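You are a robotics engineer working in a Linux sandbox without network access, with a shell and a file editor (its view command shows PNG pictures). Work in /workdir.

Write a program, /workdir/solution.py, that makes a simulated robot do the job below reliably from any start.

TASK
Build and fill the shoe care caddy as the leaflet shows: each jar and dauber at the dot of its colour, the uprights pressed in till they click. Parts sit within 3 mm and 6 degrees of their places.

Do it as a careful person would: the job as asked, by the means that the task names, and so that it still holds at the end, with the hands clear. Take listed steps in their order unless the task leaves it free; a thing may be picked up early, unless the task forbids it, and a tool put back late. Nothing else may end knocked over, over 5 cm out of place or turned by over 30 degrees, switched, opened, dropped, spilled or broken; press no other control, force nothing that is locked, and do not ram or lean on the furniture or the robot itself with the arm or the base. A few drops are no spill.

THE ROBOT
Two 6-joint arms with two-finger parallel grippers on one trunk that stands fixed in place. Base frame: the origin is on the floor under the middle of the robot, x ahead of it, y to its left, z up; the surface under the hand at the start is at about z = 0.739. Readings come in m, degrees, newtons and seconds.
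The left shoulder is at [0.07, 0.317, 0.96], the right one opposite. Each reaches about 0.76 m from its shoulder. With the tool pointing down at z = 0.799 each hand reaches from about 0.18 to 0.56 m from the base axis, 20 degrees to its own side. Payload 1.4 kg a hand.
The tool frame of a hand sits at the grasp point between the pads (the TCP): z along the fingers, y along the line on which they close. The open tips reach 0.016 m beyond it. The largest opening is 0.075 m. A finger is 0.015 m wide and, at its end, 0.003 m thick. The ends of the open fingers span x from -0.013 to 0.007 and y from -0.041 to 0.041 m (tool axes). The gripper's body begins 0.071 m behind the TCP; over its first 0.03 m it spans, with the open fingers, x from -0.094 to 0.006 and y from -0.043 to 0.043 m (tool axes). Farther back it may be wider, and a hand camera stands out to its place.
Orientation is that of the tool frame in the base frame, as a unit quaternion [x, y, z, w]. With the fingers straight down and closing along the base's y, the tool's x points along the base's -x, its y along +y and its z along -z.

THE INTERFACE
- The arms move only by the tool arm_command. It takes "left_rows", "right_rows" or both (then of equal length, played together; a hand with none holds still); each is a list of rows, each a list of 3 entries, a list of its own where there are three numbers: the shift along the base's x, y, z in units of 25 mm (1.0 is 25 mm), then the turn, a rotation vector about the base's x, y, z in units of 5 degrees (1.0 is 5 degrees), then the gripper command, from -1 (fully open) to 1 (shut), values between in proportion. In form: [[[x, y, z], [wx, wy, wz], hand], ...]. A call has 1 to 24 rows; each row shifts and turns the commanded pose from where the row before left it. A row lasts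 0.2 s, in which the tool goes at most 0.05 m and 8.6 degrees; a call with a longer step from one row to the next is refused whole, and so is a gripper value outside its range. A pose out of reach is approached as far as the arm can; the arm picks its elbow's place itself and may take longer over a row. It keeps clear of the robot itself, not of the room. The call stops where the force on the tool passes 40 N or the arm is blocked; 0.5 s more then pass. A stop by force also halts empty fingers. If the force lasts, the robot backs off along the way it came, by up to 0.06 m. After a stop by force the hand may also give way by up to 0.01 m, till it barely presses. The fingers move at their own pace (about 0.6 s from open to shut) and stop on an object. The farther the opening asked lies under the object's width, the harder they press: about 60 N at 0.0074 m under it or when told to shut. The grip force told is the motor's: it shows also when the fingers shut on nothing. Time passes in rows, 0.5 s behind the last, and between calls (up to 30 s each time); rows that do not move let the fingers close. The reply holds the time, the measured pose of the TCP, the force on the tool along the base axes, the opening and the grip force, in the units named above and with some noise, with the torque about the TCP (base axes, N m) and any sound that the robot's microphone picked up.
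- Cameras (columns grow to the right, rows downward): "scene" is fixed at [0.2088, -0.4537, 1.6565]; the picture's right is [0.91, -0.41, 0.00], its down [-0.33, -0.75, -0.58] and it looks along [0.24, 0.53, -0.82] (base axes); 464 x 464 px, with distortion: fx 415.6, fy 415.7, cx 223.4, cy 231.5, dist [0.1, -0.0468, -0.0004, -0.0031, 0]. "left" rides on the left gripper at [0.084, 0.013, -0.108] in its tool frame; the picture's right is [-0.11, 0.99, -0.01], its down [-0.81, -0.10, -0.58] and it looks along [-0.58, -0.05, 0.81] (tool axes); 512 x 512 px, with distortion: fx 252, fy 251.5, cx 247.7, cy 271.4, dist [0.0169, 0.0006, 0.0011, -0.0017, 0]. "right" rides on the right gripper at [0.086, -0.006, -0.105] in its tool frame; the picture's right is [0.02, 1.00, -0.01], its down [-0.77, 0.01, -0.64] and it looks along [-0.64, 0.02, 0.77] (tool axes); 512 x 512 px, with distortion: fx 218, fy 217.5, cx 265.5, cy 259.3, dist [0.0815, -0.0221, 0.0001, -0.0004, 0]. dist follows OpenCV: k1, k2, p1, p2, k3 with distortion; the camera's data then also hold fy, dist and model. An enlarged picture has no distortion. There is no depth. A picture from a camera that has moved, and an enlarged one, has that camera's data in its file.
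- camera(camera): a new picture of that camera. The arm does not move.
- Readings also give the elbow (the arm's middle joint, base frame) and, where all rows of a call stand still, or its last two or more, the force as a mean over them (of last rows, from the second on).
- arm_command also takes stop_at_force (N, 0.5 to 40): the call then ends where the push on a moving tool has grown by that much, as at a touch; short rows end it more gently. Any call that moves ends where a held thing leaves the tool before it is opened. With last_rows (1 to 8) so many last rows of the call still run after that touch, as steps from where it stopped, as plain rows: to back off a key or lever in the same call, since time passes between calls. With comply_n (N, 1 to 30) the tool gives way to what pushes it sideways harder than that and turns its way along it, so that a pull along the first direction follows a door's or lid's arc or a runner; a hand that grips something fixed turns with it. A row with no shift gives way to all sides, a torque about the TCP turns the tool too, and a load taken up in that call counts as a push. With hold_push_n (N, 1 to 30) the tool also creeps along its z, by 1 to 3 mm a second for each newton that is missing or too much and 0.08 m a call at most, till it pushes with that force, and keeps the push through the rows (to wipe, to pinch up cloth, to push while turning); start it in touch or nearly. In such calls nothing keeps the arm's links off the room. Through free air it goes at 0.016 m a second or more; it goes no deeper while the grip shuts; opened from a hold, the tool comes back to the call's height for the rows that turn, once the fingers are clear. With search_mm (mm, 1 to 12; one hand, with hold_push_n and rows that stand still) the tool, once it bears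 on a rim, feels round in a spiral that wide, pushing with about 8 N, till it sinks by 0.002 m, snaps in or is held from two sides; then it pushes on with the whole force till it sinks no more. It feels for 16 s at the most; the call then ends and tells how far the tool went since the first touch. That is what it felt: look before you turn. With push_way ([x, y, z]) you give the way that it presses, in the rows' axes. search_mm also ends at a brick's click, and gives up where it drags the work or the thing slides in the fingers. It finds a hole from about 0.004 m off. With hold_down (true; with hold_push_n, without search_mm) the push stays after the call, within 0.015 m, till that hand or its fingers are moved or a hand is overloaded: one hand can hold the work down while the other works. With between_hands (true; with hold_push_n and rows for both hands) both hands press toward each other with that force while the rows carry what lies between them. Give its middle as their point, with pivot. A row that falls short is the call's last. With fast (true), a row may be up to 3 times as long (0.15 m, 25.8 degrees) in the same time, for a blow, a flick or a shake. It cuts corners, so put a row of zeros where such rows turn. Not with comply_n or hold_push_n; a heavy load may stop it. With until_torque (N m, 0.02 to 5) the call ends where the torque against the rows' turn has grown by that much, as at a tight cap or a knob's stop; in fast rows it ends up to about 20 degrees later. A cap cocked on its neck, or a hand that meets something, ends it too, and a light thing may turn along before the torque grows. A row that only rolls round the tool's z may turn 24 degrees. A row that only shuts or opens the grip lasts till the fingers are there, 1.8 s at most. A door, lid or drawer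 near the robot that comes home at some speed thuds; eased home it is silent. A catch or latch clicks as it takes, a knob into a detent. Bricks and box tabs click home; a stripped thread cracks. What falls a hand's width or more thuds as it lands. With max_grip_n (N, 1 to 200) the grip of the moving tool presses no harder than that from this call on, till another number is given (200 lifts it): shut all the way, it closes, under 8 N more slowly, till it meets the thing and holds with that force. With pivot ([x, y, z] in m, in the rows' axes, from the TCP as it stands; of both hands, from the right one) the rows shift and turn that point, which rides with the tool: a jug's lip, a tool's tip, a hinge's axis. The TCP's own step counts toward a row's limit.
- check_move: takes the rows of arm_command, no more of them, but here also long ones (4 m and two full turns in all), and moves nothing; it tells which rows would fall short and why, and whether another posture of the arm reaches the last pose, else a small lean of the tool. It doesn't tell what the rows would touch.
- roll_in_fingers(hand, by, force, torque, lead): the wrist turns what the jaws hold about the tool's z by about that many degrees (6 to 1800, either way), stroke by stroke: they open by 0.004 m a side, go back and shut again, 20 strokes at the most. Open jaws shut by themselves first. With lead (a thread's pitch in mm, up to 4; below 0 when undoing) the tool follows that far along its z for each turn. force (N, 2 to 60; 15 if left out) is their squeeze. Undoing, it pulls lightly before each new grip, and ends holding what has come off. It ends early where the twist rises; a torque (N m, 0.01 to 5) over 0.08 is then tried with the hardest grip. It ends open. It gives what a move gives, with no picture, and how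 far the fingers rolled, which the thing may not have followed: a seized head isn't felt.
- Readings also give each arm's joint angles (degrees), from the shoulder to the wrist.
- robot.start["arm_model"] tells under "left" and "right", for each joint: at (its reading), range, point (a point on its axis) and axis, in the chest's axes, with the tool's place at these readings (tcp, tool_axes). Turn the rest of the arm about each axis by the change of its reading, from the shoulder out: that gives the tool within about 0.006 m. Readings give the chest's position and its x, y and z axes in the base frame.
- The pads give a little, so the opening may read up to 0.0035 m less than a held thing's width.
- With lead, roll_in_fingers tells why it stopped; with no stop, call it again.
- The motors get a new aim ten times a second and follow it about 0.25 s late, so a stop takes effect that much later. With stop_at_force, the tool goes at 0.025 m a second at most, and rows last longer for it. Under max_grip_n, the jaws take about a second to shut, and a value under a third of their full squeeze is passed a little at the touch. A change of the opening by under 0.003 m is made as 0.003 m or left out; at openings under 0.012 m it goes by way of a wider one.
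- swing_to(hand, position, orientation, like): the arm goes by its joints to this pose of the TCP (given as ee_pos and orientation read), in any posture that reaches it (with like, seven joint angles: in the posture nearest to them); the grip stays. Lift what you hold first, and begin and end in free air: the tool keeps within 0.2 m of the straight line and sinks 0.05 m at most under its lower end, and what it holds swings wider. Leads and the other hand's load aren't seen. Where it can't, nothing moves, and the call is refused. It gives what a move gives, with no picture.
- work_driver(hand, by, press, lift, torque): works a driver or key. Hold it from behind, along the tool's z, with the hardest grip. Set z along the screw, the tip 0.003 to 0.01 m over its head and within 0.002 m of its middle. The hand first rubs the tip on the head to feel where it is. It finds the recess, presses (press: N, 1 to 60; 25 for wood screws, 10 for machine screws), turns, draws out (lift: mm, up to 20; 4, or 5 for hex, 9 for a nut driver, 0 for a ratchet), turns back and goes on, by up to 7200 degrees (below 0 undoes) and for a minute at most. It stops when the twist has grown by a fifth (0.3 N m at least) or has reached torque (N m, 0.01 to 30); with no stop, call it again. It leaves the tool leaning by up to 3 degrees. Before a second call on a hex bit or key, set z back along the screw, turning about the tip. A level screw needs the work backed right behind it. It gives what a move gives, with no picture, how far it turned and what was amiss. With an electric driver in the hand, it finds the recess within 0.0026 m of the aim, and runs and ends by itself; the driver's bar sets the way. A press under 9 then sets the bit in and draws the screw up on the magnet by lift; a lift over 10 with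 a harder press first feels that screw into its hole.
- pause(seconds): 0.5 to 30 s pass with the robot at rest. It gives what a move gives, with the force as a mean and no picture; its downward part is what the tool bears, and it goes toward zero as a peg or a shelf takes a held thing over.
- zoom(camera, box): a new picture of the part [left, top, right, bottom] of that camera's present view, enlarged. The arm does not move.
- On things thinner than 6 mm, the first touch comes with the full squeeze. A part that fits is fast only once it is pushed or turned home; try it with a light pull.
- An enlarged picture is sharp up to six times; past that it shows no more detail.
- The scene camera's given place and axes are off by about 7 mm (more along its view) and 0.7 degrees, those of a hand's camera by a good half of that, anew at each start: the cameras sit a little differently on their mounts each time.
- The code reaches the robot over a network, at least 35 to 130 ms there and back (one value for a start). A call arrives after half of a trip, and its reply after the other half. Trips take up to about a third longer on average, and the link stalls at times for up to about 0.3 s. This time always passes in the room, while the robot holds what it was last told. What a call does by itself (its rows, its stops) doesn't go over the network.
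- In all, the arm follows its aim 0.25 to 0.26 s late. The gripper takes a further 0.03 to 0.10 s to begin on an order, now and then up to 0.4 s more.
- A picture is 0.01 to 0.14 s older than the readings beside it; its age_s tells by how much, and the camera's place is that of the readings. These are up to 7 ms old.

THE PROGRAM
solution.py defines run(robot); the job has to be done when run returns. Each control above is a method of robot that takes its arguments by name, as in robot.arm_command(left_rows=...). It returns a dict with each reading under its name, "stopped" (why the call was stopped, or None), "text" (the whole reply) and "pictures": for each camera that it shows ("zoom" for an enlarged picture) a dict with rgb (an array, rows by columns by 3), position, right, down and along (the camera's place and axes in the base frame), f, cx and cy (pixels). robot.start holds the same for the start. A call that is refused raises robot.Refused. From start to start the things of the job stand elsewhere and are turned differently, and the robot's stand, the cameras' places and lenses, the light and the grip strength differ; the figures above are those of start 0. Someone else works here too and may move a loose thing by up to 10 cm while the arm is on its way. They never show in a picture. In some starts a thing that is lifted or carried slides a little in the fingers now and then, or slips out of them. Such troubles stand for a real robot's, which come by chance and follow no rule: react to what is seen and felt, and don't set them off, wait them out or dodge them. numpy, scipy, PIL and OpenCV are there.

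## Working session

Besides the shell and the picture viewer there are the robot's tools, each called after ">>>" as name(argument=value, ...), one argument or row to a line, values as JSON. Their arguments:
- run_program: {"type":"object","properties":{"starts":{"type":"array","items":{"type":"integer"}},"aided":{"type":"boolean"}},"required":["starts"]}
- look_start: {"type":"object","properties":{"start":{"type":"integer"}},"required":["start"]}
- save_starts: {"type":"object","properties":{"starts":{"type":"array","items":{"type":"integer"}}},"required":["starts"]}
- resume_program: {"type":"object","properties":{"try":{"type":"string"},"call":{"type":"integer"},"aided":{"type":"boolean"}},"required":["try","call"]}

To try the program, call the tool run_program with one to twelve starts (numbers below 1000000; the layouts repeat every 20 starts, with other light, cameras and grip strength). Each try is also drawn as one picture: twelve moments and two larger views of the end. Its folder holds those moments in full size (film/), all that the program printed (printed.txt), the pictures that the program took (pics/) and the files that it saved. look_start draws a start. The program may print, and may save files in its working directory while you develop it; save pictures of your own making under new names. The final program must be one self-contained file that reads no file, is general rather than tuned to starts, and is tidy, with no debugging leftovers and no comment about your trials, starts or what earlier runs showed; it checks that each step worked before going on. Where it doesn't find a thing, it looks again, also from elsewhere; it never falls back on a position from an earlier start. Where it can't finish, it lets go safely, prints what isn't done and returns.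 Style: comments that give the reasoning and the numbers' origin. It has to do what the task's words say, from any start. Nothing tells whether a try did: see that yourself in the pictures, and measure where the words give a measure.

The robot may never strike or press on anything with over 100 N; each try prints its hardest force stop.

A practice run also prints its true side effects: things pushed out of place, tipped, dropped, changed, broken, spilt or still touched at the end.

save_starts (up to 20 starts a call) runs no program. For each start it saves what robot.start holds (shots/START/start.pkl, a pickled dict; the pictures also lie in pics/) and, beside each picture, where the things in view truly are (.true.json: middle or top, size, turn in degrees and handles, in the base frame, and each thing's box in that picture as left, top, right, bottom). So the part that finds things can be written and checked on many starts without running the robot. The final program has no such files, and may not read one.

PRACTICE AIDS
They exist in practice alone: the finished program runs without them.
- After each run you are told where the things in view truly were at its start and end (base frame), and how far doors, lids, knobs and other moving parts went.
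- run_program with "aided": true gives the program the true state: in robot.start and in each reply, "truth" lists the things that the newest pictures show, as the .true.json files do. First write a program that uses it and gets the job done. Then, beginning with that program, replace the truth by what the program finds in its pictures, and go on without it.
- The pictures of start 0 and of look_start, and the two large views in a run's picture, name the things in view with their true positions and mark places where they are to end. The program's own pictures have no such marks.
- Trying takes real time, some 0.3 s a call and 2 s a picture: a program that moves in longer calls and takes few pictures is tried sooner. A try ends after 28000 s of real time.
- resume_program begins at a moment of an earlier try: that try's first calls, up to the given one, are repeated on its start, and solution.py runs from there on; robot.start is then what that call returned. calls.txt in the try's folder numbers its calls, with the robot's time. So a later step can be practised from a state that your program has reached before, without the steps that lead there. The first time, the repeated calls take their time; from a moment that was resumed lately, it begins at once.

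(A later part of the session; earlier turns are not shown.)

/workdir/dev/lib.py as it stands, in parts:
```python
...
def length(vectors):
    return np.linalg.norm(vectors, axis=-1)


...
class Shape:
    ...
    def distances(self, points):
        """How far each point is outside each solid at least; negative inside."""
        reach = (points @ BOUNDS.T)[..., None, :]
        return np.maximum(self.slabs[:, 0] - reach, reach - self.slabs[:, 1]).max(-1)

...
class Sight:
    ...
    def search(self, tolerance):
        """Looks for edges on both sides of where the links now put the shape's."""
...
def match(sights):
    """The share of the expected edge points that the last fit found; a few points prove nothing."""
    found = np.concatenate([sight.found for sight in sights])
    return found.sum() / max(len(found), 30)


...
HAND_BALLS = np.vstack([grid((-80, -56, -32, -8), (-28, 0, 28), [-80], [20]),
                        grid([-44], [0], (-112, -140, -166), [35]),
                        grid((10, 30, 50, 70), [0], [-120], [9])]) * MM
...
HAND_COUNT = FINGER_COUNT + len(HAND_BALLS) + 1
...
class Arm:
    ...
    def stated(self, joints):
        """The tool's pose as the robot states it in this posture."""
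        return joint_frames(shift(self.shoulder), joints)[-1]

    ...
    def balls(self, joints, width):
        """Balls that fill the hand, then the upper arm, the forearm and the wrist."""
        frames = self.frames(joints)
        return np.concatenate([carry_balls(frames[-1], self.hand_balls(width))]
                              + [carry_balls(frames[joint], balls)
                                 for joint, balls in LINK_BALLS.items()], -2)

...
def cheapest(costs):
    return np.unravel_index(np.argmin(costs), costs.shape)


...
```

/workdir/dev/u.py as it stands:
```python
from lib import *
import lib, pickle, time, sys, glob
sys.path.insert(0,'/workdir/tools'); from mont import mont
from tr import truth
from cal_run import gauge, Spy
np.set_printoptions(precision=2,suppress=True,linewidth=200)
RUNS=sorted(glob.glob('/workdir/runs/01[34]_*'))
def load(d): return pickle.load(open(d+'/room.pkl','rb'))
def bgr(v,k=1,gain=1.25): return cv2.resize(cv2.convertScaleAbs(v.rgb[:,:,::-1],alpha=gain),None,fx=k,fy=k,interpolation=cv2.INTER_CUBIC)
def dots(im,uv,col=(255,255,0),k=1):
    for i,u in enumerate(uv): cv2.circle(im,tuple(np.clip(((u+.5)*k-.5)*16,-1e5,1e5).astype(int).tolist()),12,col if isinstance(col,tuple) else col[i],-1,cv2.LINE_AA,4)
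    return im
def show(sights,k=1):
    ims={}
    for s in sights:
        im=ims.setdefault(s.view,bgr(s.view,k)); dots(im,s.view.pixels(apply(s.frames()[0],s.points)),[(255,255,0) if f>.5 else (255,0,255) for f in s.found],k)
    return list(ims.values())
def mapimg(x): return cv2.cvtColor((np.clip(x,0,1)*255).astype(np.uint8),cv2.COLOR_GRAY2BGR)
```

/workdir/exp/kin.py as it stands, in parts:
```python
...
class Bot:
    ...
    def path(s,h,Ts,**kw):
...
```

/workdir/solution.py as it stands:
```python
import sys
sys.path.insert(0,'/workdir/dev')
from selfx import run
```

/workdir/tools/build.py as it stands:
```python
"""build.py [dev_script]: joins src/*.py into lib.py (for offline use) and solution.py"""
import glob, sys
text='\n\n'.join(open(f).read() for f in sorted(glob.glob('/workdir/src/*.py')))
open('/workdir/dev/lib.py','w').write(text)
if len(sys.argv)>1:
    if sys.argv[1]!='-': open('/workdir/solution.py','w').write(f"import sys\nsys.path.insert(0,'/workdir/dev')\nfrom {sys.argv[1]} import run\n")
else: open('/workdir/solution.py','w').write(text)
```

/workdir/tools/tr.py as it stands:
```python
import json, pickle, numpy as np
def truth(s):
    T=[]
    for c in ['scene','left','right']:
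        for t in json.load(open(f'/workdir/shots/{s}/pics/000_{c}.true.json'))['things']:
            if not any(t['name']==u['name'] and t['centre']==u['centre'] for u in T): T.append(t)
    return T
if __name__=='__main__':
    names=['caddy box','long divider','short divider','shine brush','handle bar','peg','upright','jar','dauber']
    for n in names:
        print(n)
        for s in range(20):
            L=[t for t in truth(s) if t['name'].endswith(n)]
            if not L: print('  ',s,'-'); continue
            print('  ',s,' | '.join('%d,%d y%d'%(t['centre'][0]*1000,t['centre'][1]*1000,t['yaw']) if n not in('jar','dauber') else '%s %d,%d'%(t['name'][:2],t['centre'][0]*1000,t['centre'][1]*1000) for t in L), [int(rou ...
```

```bash
cd /workdir/dev && cat > t12.py <<'E'
from u import *
import re
room,out=pickle.load(open('../runs/022_start3/self.pkl','rb'))
for a in room.arms: a.calibration=0*a.calibration
def grp(i):
    i-=HAND_COUNT
    return 'fing' if i<-len(HAND_BALLS)-1 else 'body' if i<-8 else 'motor' if i<-5 else 'cam' if i<0 else 'upper' if i<5 else 'fore' if i<10 else 'wrist'
S=collections.defaultdict(list); D=[]
for k,name,Q,J,r in out:
    m=re.search(r'\(row (\d+): ([^;]*); short by ([\d.]+)',r['text'])
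    if not m: S[r['text'][:30]].append(0); continue
    a=room.arms[name=='right']; i=int(m[1])-1
    step=length(np.diff(a.stated(Q[[i-1,i]])[:,:3,3],axis=0))[0]; q=Q[i]+(Q[i-1]-Q[i])*min(float(m[3])/step,1.5)
    A=a.balls(q,.004); B=a.other.balls(J,.004); D.append((m[2],a,q,J,Q[:max(i-1,0)]))
    if 'other' in m[2]:
        G=length(A[:,None,:3]-B[:,:3])-A[:,None,3]-B[:,3]; S['-'.join(sorted(map(grp,cheapest(G))))].append(G.min()*1000)
    elif 'body' in m[2]:
        G=room.stand.shape.distances(A[:,:3])-A[:,3:]; G[HAND_COUNT:HAND_COUNT+4]=9; j,s=cheapest(G); S['stand%d-'%s+grp(j)].append(G.min()*1000)
    else: S[m[2]].append(0)
if __name__=='__main__':
    for k,v in sorted(S.items()): print(k,len(v),np.percentile(v,[0,25,50,75,100]).round())
    print([s.min(0).tolist()+s.max(0).tolist() for s in room.stand.shape.solids])
E
python t12.py
```

```text
body-body 30 [-32. -29. -20. -13.   1.]
body-cam 4 [-31. -25. -21. -16.  -7.]
body-fing 40 [-28. -21. -15. -11.   1.]
body-fore 7 [-5.  3.  7.  8. 10.]
body-wrist 74 [-16. -10.  -6.  -2.   8.]
cam-fing 1 [-14. -14. -14. -14. -14.]
cam-motor 2 [-15. -15. -15. -14. -14.]
cam-wrist 15 [-9. -7. -2. -0. 16.]
every row is in reach 22 [0. 0. 0. 0. 0.]
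fing-motor 6 [-14.  -8.  -3.   2.  10.]
fing-wrist 21 [-11.  -3.   1.   4.  12.]
fore-fore 1 [-2. -2. -2. -2. -2.]
fore-wrist 30 [-15.  -6.  -2.   3.  11.]
motor-wrist 24 [-11.  -5.  -2.   3.  13.]
stand0-body 14 [-21.   4.  13.  23.  28.]
stand0-cam 18 [-41. -15.   4.  16.  24.]
stand0-fing 54 [-32. -17.  12.  29.  32.]
stand0-fore 1 [16. 16. 16. 16. 16.]
stand1-cam 2 [-53. -37. -22.  -6.   9.]
stand1-fing 1 [-47. -47. -47. -47. -47.]
stand2-body 1 [-4. -4. -4. -4. -4.]
stand2-cam 6 [-11.  13.  17.  24.  29.]
stand2-fing 2 [-16. -14. -12. -10.  -8.]
stand3-cam 4 [ 7. 14. 20. 25. 27.]
stand3-fing 2 [-5. -4. -4. -3. -2.]
wrist-wrist 38 [-15. -11.  -7.  -1.   7.]
[[-0.135, -0.405, 0.6, 0.135, 0.405, 0.895], [-0.045, -0.045, 0.6, 0.045, 0.045, 1.7], [0.005, -0.355, 0.6, 0.115, -0.245, 0.99], [0.005, 0.245, 0.6, 0.115, 0.355, 0.99]]
```

```bash
cd /workdir; cat > dev/selfx.py <<'E'
from lib import *
import re
def run(robot):
    def go(rows):
        r=robot.arm_command(right_rows=[[s,[0,0,0],-1] for s in rows]); print(r['right_ee_pos'],r['stopped'],[l[:230] for l in r['text'].split('\n') if not re.match('left_|right_|chest|time|right joints',l)],[k for k in r if 'short' in k])
    go([[0,0,0]]); go([[-1,0,-1]]*5+[[1,0,1]]*5); go([[-1,0,-1]]*5); go([[1,0,1]]*5)
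E
python tools/build.py selfx; python - <<'E'
import sys; sys.path.insert(0,'/workdir/tools')
from tr import *
import glob,collections
R=collections.defaultdict(list)
for s in glob.glob('/workdir/shots/*'):
    T=truth(s.split('/')[-1]); k=[t for t in T if t['name']=='caddy box'][0]['size'][0]/277.5
    for t in T: R[' '.join(t['name'].split()[-1:]) if 'divider' not in t['name'] else t['name']].append(np.array(t['size'])/k)
for n,v in R.items(): print(n,np.mean(v,0).round(1),end='; ')
E
tools/L 021_start3 446 660 | cut -c1-90 | awk 'NR<12||NR%4==0'; tools/P 021_start3 .6 2 w480 w660 r409; cp tmp/a.png tmp/b.png; tools/P 021_start4 .4 6 104 106 108 110 112 114 116 118 120 122 124 126
```

```text
box [277.5 161.6  36.1]; long divider [205.1   4.9  28. ]; short divider [ 4.9 75.8 28. ]; brush [183.6  45.9  44.9]; bar [285.3  36.1  15.9]; jar [49.9 49.9 44.9]; dauber [25.  25.  97.8]; peg [15.9 56.8 15.9]; upright [ 15.9  39.9 149.6]; holder [159.6 111.8  24.4]; CHECKPOINT 446 brush cpu 98
PLAN 4.0 right False
LAST LOOK 0.96 [-0.7 0.4 1.5 0. 0.3 0. ]
GRASP 43.5 43.8
 462 off -1.7 -1.2 45.0 rot 1.1 -0.3 -0.2 push 0 0 0 m 75 77 88 84
 469 off 1.5 0.6 33.3 rot -0.1 -0.3 0.1 push 0 0 0 m 79 75 89 85
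 472 off 0.7 1.4 29.3 rot 0.2 -0.0 0.2 push -1 -1 -0 m 74 78 88 86
 475 off 1.2 -0.4 23.7 rot -0.2 -0.2 0.1 push -2 -1 -1 m 78 79 89 85
 478 off 0.3 0.4 19.1 rot 0.2 0.3 -0.2 push -1 -1 -0 m 77 80 90 83
 481 off -0.2 -1.3 14.8 rot -0.4 0.2 -0.1 push -1 0 -1 m 80 81 91 83
 484 off -0.6 -1.4 11.6 rot -0.2 -0.2 -0.0 push -1 1 -3 m 81 83 90 84
 487 off -1.7 1.0 3.9 rot 0.2 0.2 -0.2 push 1 0 -0 m 84 81 91 81
 508 off 1.5 0.3 1.8 rot -0.1 -0.0 0.3 push -3 1 -8 m 81 82 91 80
 528 off 1.5 -0.5 2.1 rot -0.6 0.2 -0.3 push -5 3 -11 m 82 83 91 81
 545 off 0.0 -0.1 10.1 rot 0.2 -0.1 0.2 push 0 0 0 m 82 84 90 81
 557 off 1.6 -2.3 2.4 rot -0.8 -0.1 -0.3 push -4 4 -7 m 84 82 92 81
 574 off 3.0 -1.2 8.9 rot -0.3 -0.3 0.3 push 0 0 0 m 81 82 90 81
 596 off -1.5 -0.0 1.7 rot 0.2 -0.0 0.0 push 2 4 -10 m 81 81 90 81
 614 off 1.5 -1.3 2.0 rot -0.4 -0.2 -0.2 push -5 4 -11 m 75 84 91 84
Trouble: the brush does not sit in its place.
```

>>> run_program(
  starts=[0],
  aided=true,
)

```text
start 0: the program ran to its end; ended at 5 s after 4 calls; force stops 0; side effects: none; picture: runs/023_start0/film.png
truly, at the start (base frame, m): caddy box middle [0.378, 0.208, 0.758], turned -174.0 degrees; long divider middle [0.431, -0.074, 0.759], turned -118.0 degrees; short divider middle [0.348, -0.05, 0.759], turned 152.0 degrees; short divider middle [0.385, -0.069, 0.759], turned 152.0 degrees; shine brush middle [0.682, -0.233, 0.763], turned -178.0 degrees; handle bar middle [0.641, 0.178, 0.747], turned -98.0 degrees; black cream jar middle [0.569, 0.565, 0.763], turned 86.0 degrees; black cream dauber middle [0.406, 0.426, 0.796], turned -102.0 degrees; brown cream jar middle [0.615, 0.459, 0.763], turned -103.0 degrees; brown cream dauber middle [0.407, 0.484, 0.796],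 turned -92.0 degrees; red cream jar middle [0.282, 0.511, 0.763], turned -123.0 degrees; red cream dauber middle [0.405, 0.368, 0.796], turned 56.0 degrees; peg middle [0.55, 0.019, 0.752], turned -63.0 degrees; peg middle [0.572, -0.024, 0.752], turned -63.0 degrees; upright middle [0.476, 0.472, 0.824], turned -89.0 degrees; upright middle [0.474, 0.377, 0.824], turned -90.0 degrees
truly, at the end (base frame, m): caddy box middle [0.378, 0.208, 0.758], turned -174.0 degrees; long divider middle [0.431, -0.074, 0.759], turned -118.0 degrees; short divider middle [0.348, -0.05, 0.759], turned 152.0 degrees; short divider middle [0.385, -0.069, 0.759], turned 152.0 degrees; shine brush middle [0.682, -0.233, 0.763], turned -178.0 degrees; handle bar middle [0.641, 0.178, 0.747], turned -98.0 degrees; black cream jar middle [0.569, 0.565, 0.763], turned 86.0 degrees; black cream dauber middle [0.406, 0.426, 0.796], turned -102.0 degrees; brown cream jar middle [0.615, 0.459, 0.763], turned -103.0 degrees; brown cream dauber middle [0.407, 0.484, 0.796], turned -92.0 degrees; red cream jar middle [0.282, 0.511, 0.763], turned -123.0 degrees; red cream dauber middle [0.405, 0.368, 0.796], turned 56.0 degrees; peg middle [0.55, 0.019, 0.752], turned -63.0 degrees; peg middle [0.572, -0.024, 0.752], turned -63.0 degrees; upright middle [0.476, 0.472, 0.824], turned -89.0 degrees; upright middle [0.474, 0.377, 0.824], turned -90.0 degrees
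[0.3157, -0.3482, 0.9632] None [] []
[0.2004, -0.3474, 0.8472] None ["right hand out of reach, approached as far as the arm can: row 5 (row 5: the arm would meet the robot's body; short by 0.013 m and 0.0 degrees)"] []
[0.2001, -0.3473, 0.8473] None ["right hand out of reach, approached as far as the arm can: row 1 (row 1: the arm would meet the robot's body; short by 0.036 m and 0.0 degrees)"] []
[0.3242, -0.3497, 0.9695] None [] []
```

View /workdir/tmp/b.png

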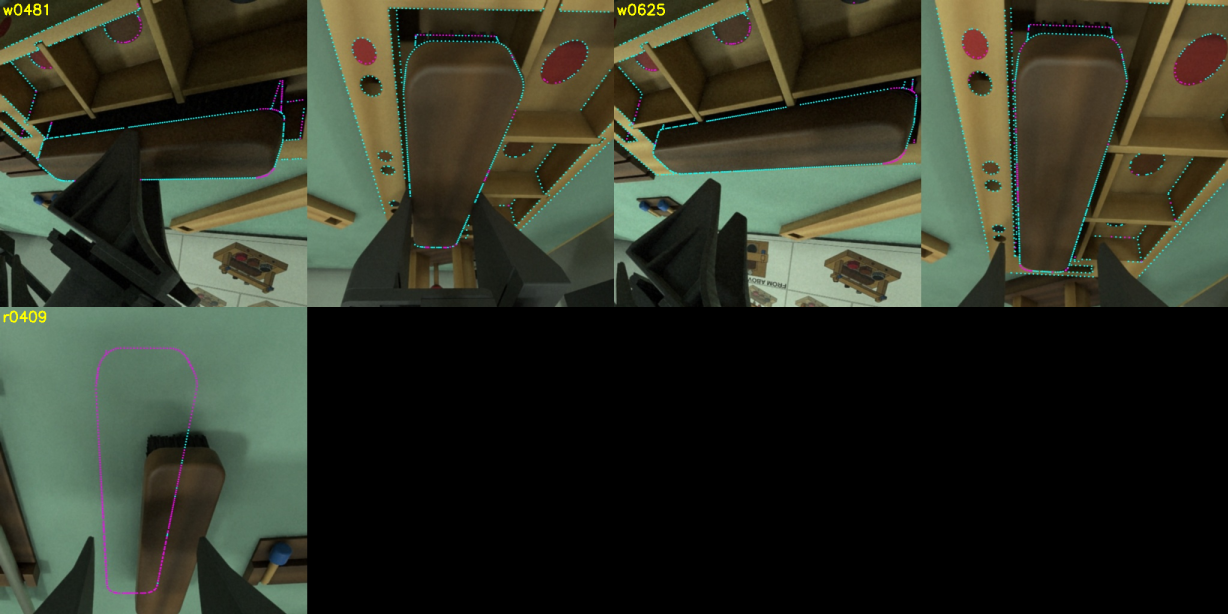

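View /workdir/tmp/a.png

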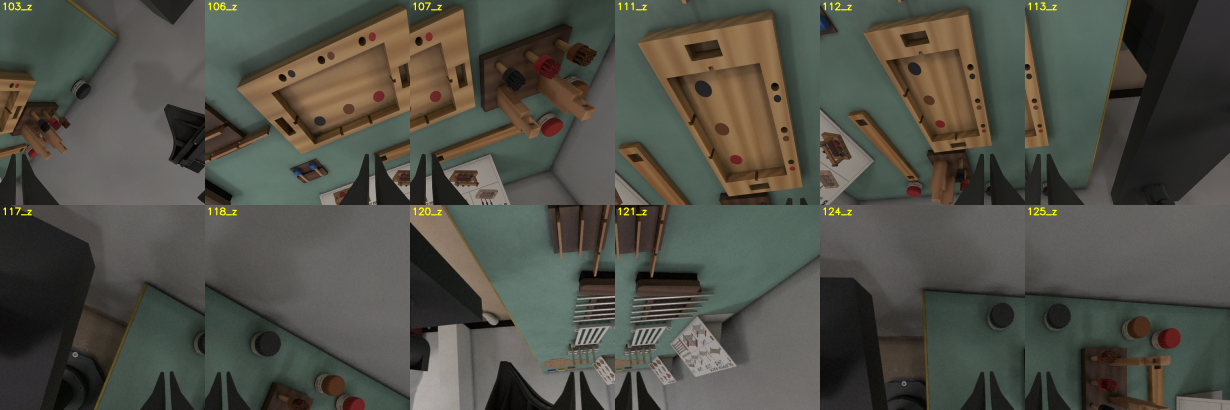

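```bash
cd /workdir && wc -l src/*.py && cat src/00_head.py src/10_geometry.py src/20_shapes.py
```

```text
    20 src/00_head.py
    80 src/10_geometry.py
   129 src/20_shapes.py
   160 src/25_kit.py
   214 src/30_vision.py
   261 src/40_arm.py
   185 src/50_room.py
   221 src/55_calibrate.py
   282 src/60_find.py
   213 src/65_plan.py
   103 src/70_handle.py
   219 src/75_seat.py
   133 src/80_job.py
  2220 total
"""Build and fill the shoe care caddy."""
import collections
import contextlib
import functools
import itertools

import cv2
import numpy as np
from scipy import ndimage
from scipy.optimize import least_squares
from scipy.spatial import ConvexHull
from scipy.spatial.transform import Rotation


class Trouble(Exception):
    """A step did not work. The text says what was seen or felt."""


class NoWay(Trouble):
    """A move could not be planned, so nothing has moved."""
# ------------------------------------------------------------------------------------------------
# Poses are 4 x 4 matrices in metres and radians. Most helpers also take whole stacks of them.
# ------------------------------------------------------------------------------------------------
MM = 0.001
DEG = np.pi / 180
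X, Y, Z = 0, 1, 2
UP = np.array([0.0, 0.0, 1.0])
RANDOM = np.random.default_rng(0)
inverse = np.linalg.inv


def length(vectors):
    return np.linalg.norm(vectors, axis=-1)


def unit(vectors):
    return vectors / (length(vectors)[..., None] + 1e-12)


def shift(step):
    step = np.asarray(step, float)
    pose = np.tile(np.eye(4), step.shape[:-1] + (1, 1))
    pose[..., :3, 3] = step
    return pose


def spin(axis, angle):
    angle = np.asarray(angle, float)
    pose = np.tile(np.eye(4), angle.shape + (1, 1))
    u, v = (axis + 1) % 3, (axis + 2) % 3
    pose[..., u, u] = pose[..., v, v] = np.cos(angle)
    pose[..., v, u] = np.sin(angle)
    pose[..., u, v] = -np.sin(angle)
    return pose


def place(pose, point):
    """One point, carried by a pose or by each pose of a stack."""
    return pose[..., :3, :3] @ np.asarray(point, float) + pose[..., :3, 3]


def apply(pose, points):
    """A list of points, carried by a pose or by each pose of a stack."""
    return points @ np.swapaxes(pose[..., :3, :3], -1, -2) + pose[..., None, :3, 3]


def nudge(change):
    """The pose for six numbers: a shift and a rotation vector."""
    pose = shift(change[:3])
    pose[:3, :3] = cv2.Rodrigues(np.array(change[3:], float))[0]
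    return pose


def twist(pose):
    """The six numbers of a pose; undoes nudge."""
    return np.r_[pose[:3, 3], Rotation.from_matrix(pose[:3, :3]).as_rotvec()]


def difference(start, end):
    """Shift and turn from one pose to another, along the base's axes."""
    return np.r_[end[:3, 3] - start[:3, 3], twist(end @ inverse(start))[3:]]


def advance(pose, change):
    """A pose shifted, and turned about its own origin, along the base's axes; undoes difference."""
    return shift(pose[:3, 3]) @ nudge(change) @ shift(-pose[:3, 3]) @ pose


def heading(pose):
    return np.arctan2(pose[..., Y, X], pose[..., X, X])


def spread(millimetres, degrees):
    """Six standard deviations from one or three for the shift and one or three for the turn."""
    return np.r_[np.ones(3) * millimetres * MM, np.ones(3) * degrees * DEG]


def grid(*axes):
    """All combinations of the given values, one in each row."""
    return np.array(list(itertools.product(*axes)), float)
# ------------------------------------------------------------------------------------------------
# Shapes: convex pieces to test clearance and lines of sight, and edges to match with pictures.
# ------------------------------------------------------------------------------------------------
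# A piece is bounded along these directions: exact for a block, a twelve-sided prism for a cylinder.
BOUNDS = np.vstack([spin(Z, np.arange(6) * 30 * DEG)[:, :3, X], UP])
EDGE_STEP = 1.5 * MM


class Piece:
    """A part of a shape, in mm. An edge is its two ends and the normals of its two faces."""

    def __init__(self, solids, edges):
        self.solids = solids
        self.edges = np.array(edges, float)
        self.paint = "wood"

    def painted(self, paint):
        self.paint = paint
        return self


def blocks(added, removed=()):
    """Blocks (x0, x1, y0, y1, z0, z1), less those removed, with the creases that result."""
    spans = np.sort(np.array([*added, *removed], float).reshape(-1, 3, 2), axis=2)
    cuts = [np.unique(spans[:, axis].round(6)) for axis in (X, Y, Z)]
    middles = np.stack(np.meshgrid(*[(c[1:] + c[:-1]) / 2 for c in cuts], indexing="ij"), -1)
    filled = np.zeros(middles.shape[:3], bool)
    for index, span in enumerate(spans):
        filled[((middles > span[:, 0]) & (middles < span[:, 1])).all(-1)] = index < len(added)

    # A grid line is a crease where the four cells round it do not make a flat face.
    edges = []
    for axis, u, v in ((X, Y, Z), (Y, X, Z), (Z, X, Y)):
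        cells = np.pad(np.moveaxis(filled, axis, -1), 1).astype(int)
        crease = cells[1:, 1:] + cells[:-1, :-1] != cells[1:, :-1] + cells[:-1, 1:]
        change = np.diff(crease.astype(int))
        for (i, j, first), (_, _, last) in zip(np.argwhere(change > 0), np.argwhere(change < 0)):
            edge = np.zeros((4, 3))
            edge[:2, axis] = cuts[axis][[first, last]]
            edge[:2, u], edge[:2, v] = cuts[u][i], cuts[v][j]
            edges.append(edge)

    # Cover the filled cells with few blocks, each grown as far as it will go.
    solids, uncovered = [], filled.copy()
    while uncovered.any():
        low = np.argwhere(uncovered)[0]
        high = low + 1
        for axis, (end, step) in itertools.product((Z, X, Y), ((high, 1), (low, -1))):
            while (0 <= end[axis] <= filled.shape[axis]
                   and filled[tuple(map(slice, low, high))].all()):
                end[axis] += step
            end[axis] -= step
        uncovered[tuple(map(slice, low, high))] = False
        solids.append(grid(*[c[[a, b]] for c, a, b in zip(cuts, low, high)]))
    return Piece(solids, edges)


def convex(points):
    hull = ConvexHull(points)
    normals = hull.equations[:, :3]
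    edges = [[*points[np.delete(hull.simplices[face], corner)], normals[face], normals[other]]
             for (face, corner), other in np.ndenumerate(hull.neighbors)
             if other > face and normals[face] @ normals[other] < 0.9999]
    return Piece([points[hull.vertices]], edges)


def circle(centre, radius, axis=Z):
    return centre + radius * spin(axis, np.arange(32) * np.pi / 16)[:, :3, (axis + 1) % 3]


def turned(*profile):
    """A convex body turned about z, from its (radius, height) pairs."""
    return convex(np.vstack([circle(height * UP, radius) for radius, height in profile]))


def ring(centre, radius, axis=Z):
    """The rim of a hole or of a painted dot."""
    points = circle(centre, radius, axis)
    return Piece([], np.stack([points, np.roll(points, 1, 0), 0 * points, 0 * points], 1))


class Shape:
    """Pieces joined and brought to metres at the scale of this kit."""

    def __init__(self, scale, *pieces):
        self.solids = [solid * scale * MM for piece in pieces for solid in piece.solids]
        self.paints = [piece.paint for piece in pieces for _ in piece.solids]
        self.slabs = np.array([np.sort(solid @ BOUNDS.T, axis=0)[[0, -1]] for solid in self.solids])
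        self.corners = np.vstack(self.solids)
        self.size = np.ptp(self.corners, axis=0)
        self.middle = self.corners.min(0) + self.size / 2
        self.radius = length(self.corners - self.middle).max()

        edges = np.vstack([piece.edges for piece in pieces])
        starts, runs = edges[:, 0] * scale * MM, (edges[:, 1] - edges[:, 0]) * scale * MM
        counts = np.ceil(length(runs) / EDGE_STEP).astype(int)
        edge = np.repeat(np.arange(len(edges)), counts)
        along = np.concatenate([(np.arange(count) + 0.5) / count for count in counts])
        self.points = starts[edge] + along[:, None] * runs[edge]
        self.steps = (runs / counts[:, None])[edge]
        self.normals = edges[edge, 2:]
        # Faces that meet at under 50 degrees belong to a curve, which shows only as an outline.
        self.sharp = self.normals.prod(1).sum(1) < np.cos(50 * DEG)
        first_solid = np.cumsum([0] + [len(piece.solids) for piece in pieces[:-1]])
        owner = np.repeat(first_solid, [len(piece.edges) for piece in pieces])[edge]
        self.owner = np.where(self.normals.any((1, 2)), owner, -1)

    def distances(self, points):
        """How far each point is outside each solid at least; negative inside."""
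        reach = (points @ BOUNDS.T)[..., None, :]
        return np.maximum(self.slabs[:, 0] - reach, reach - self.slabs[:, 1]).max(-1)

    def crossed(self, eye, points, margin):
        """For each point and solid, whether the line from the point to the eye runs through it."""
        start = (points @ BOUNDS.T)[:, None]
        run = BOUNDS @ eye - start + 1e-12
        near = (self.slabs[:, 0] - margin - start) / run
        far = (self.slabs[:, 1] + margin - start) / run
        enter, leave = np.minimum(near, far).max(-1), np.maximum(near, far).min(-1)
        return (leave > np.maximum(enter, 0)) & (enter < 1)

    def edges_seen_from(self, eye):
        """Indices of the edge points that show from this place in the shape's own frame."""
        facing = np.einsum("nkj,nj->nk", self.normals, eye - self.points) >= 0
        index = np.flatnonzero(np.where(self.sharp, facing.any(1), facing[:, 0] != facing[:, 1]))
        crossed = self.crossed(eye, self.points[index], -0.1 * MM)
        # A round piece lies inside its own prism; its normals have already told what shows of it.
        crossed &= self.owner[index, None] != np.arange(len(self.solids))
        return index[~crossed.any(1)]
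```

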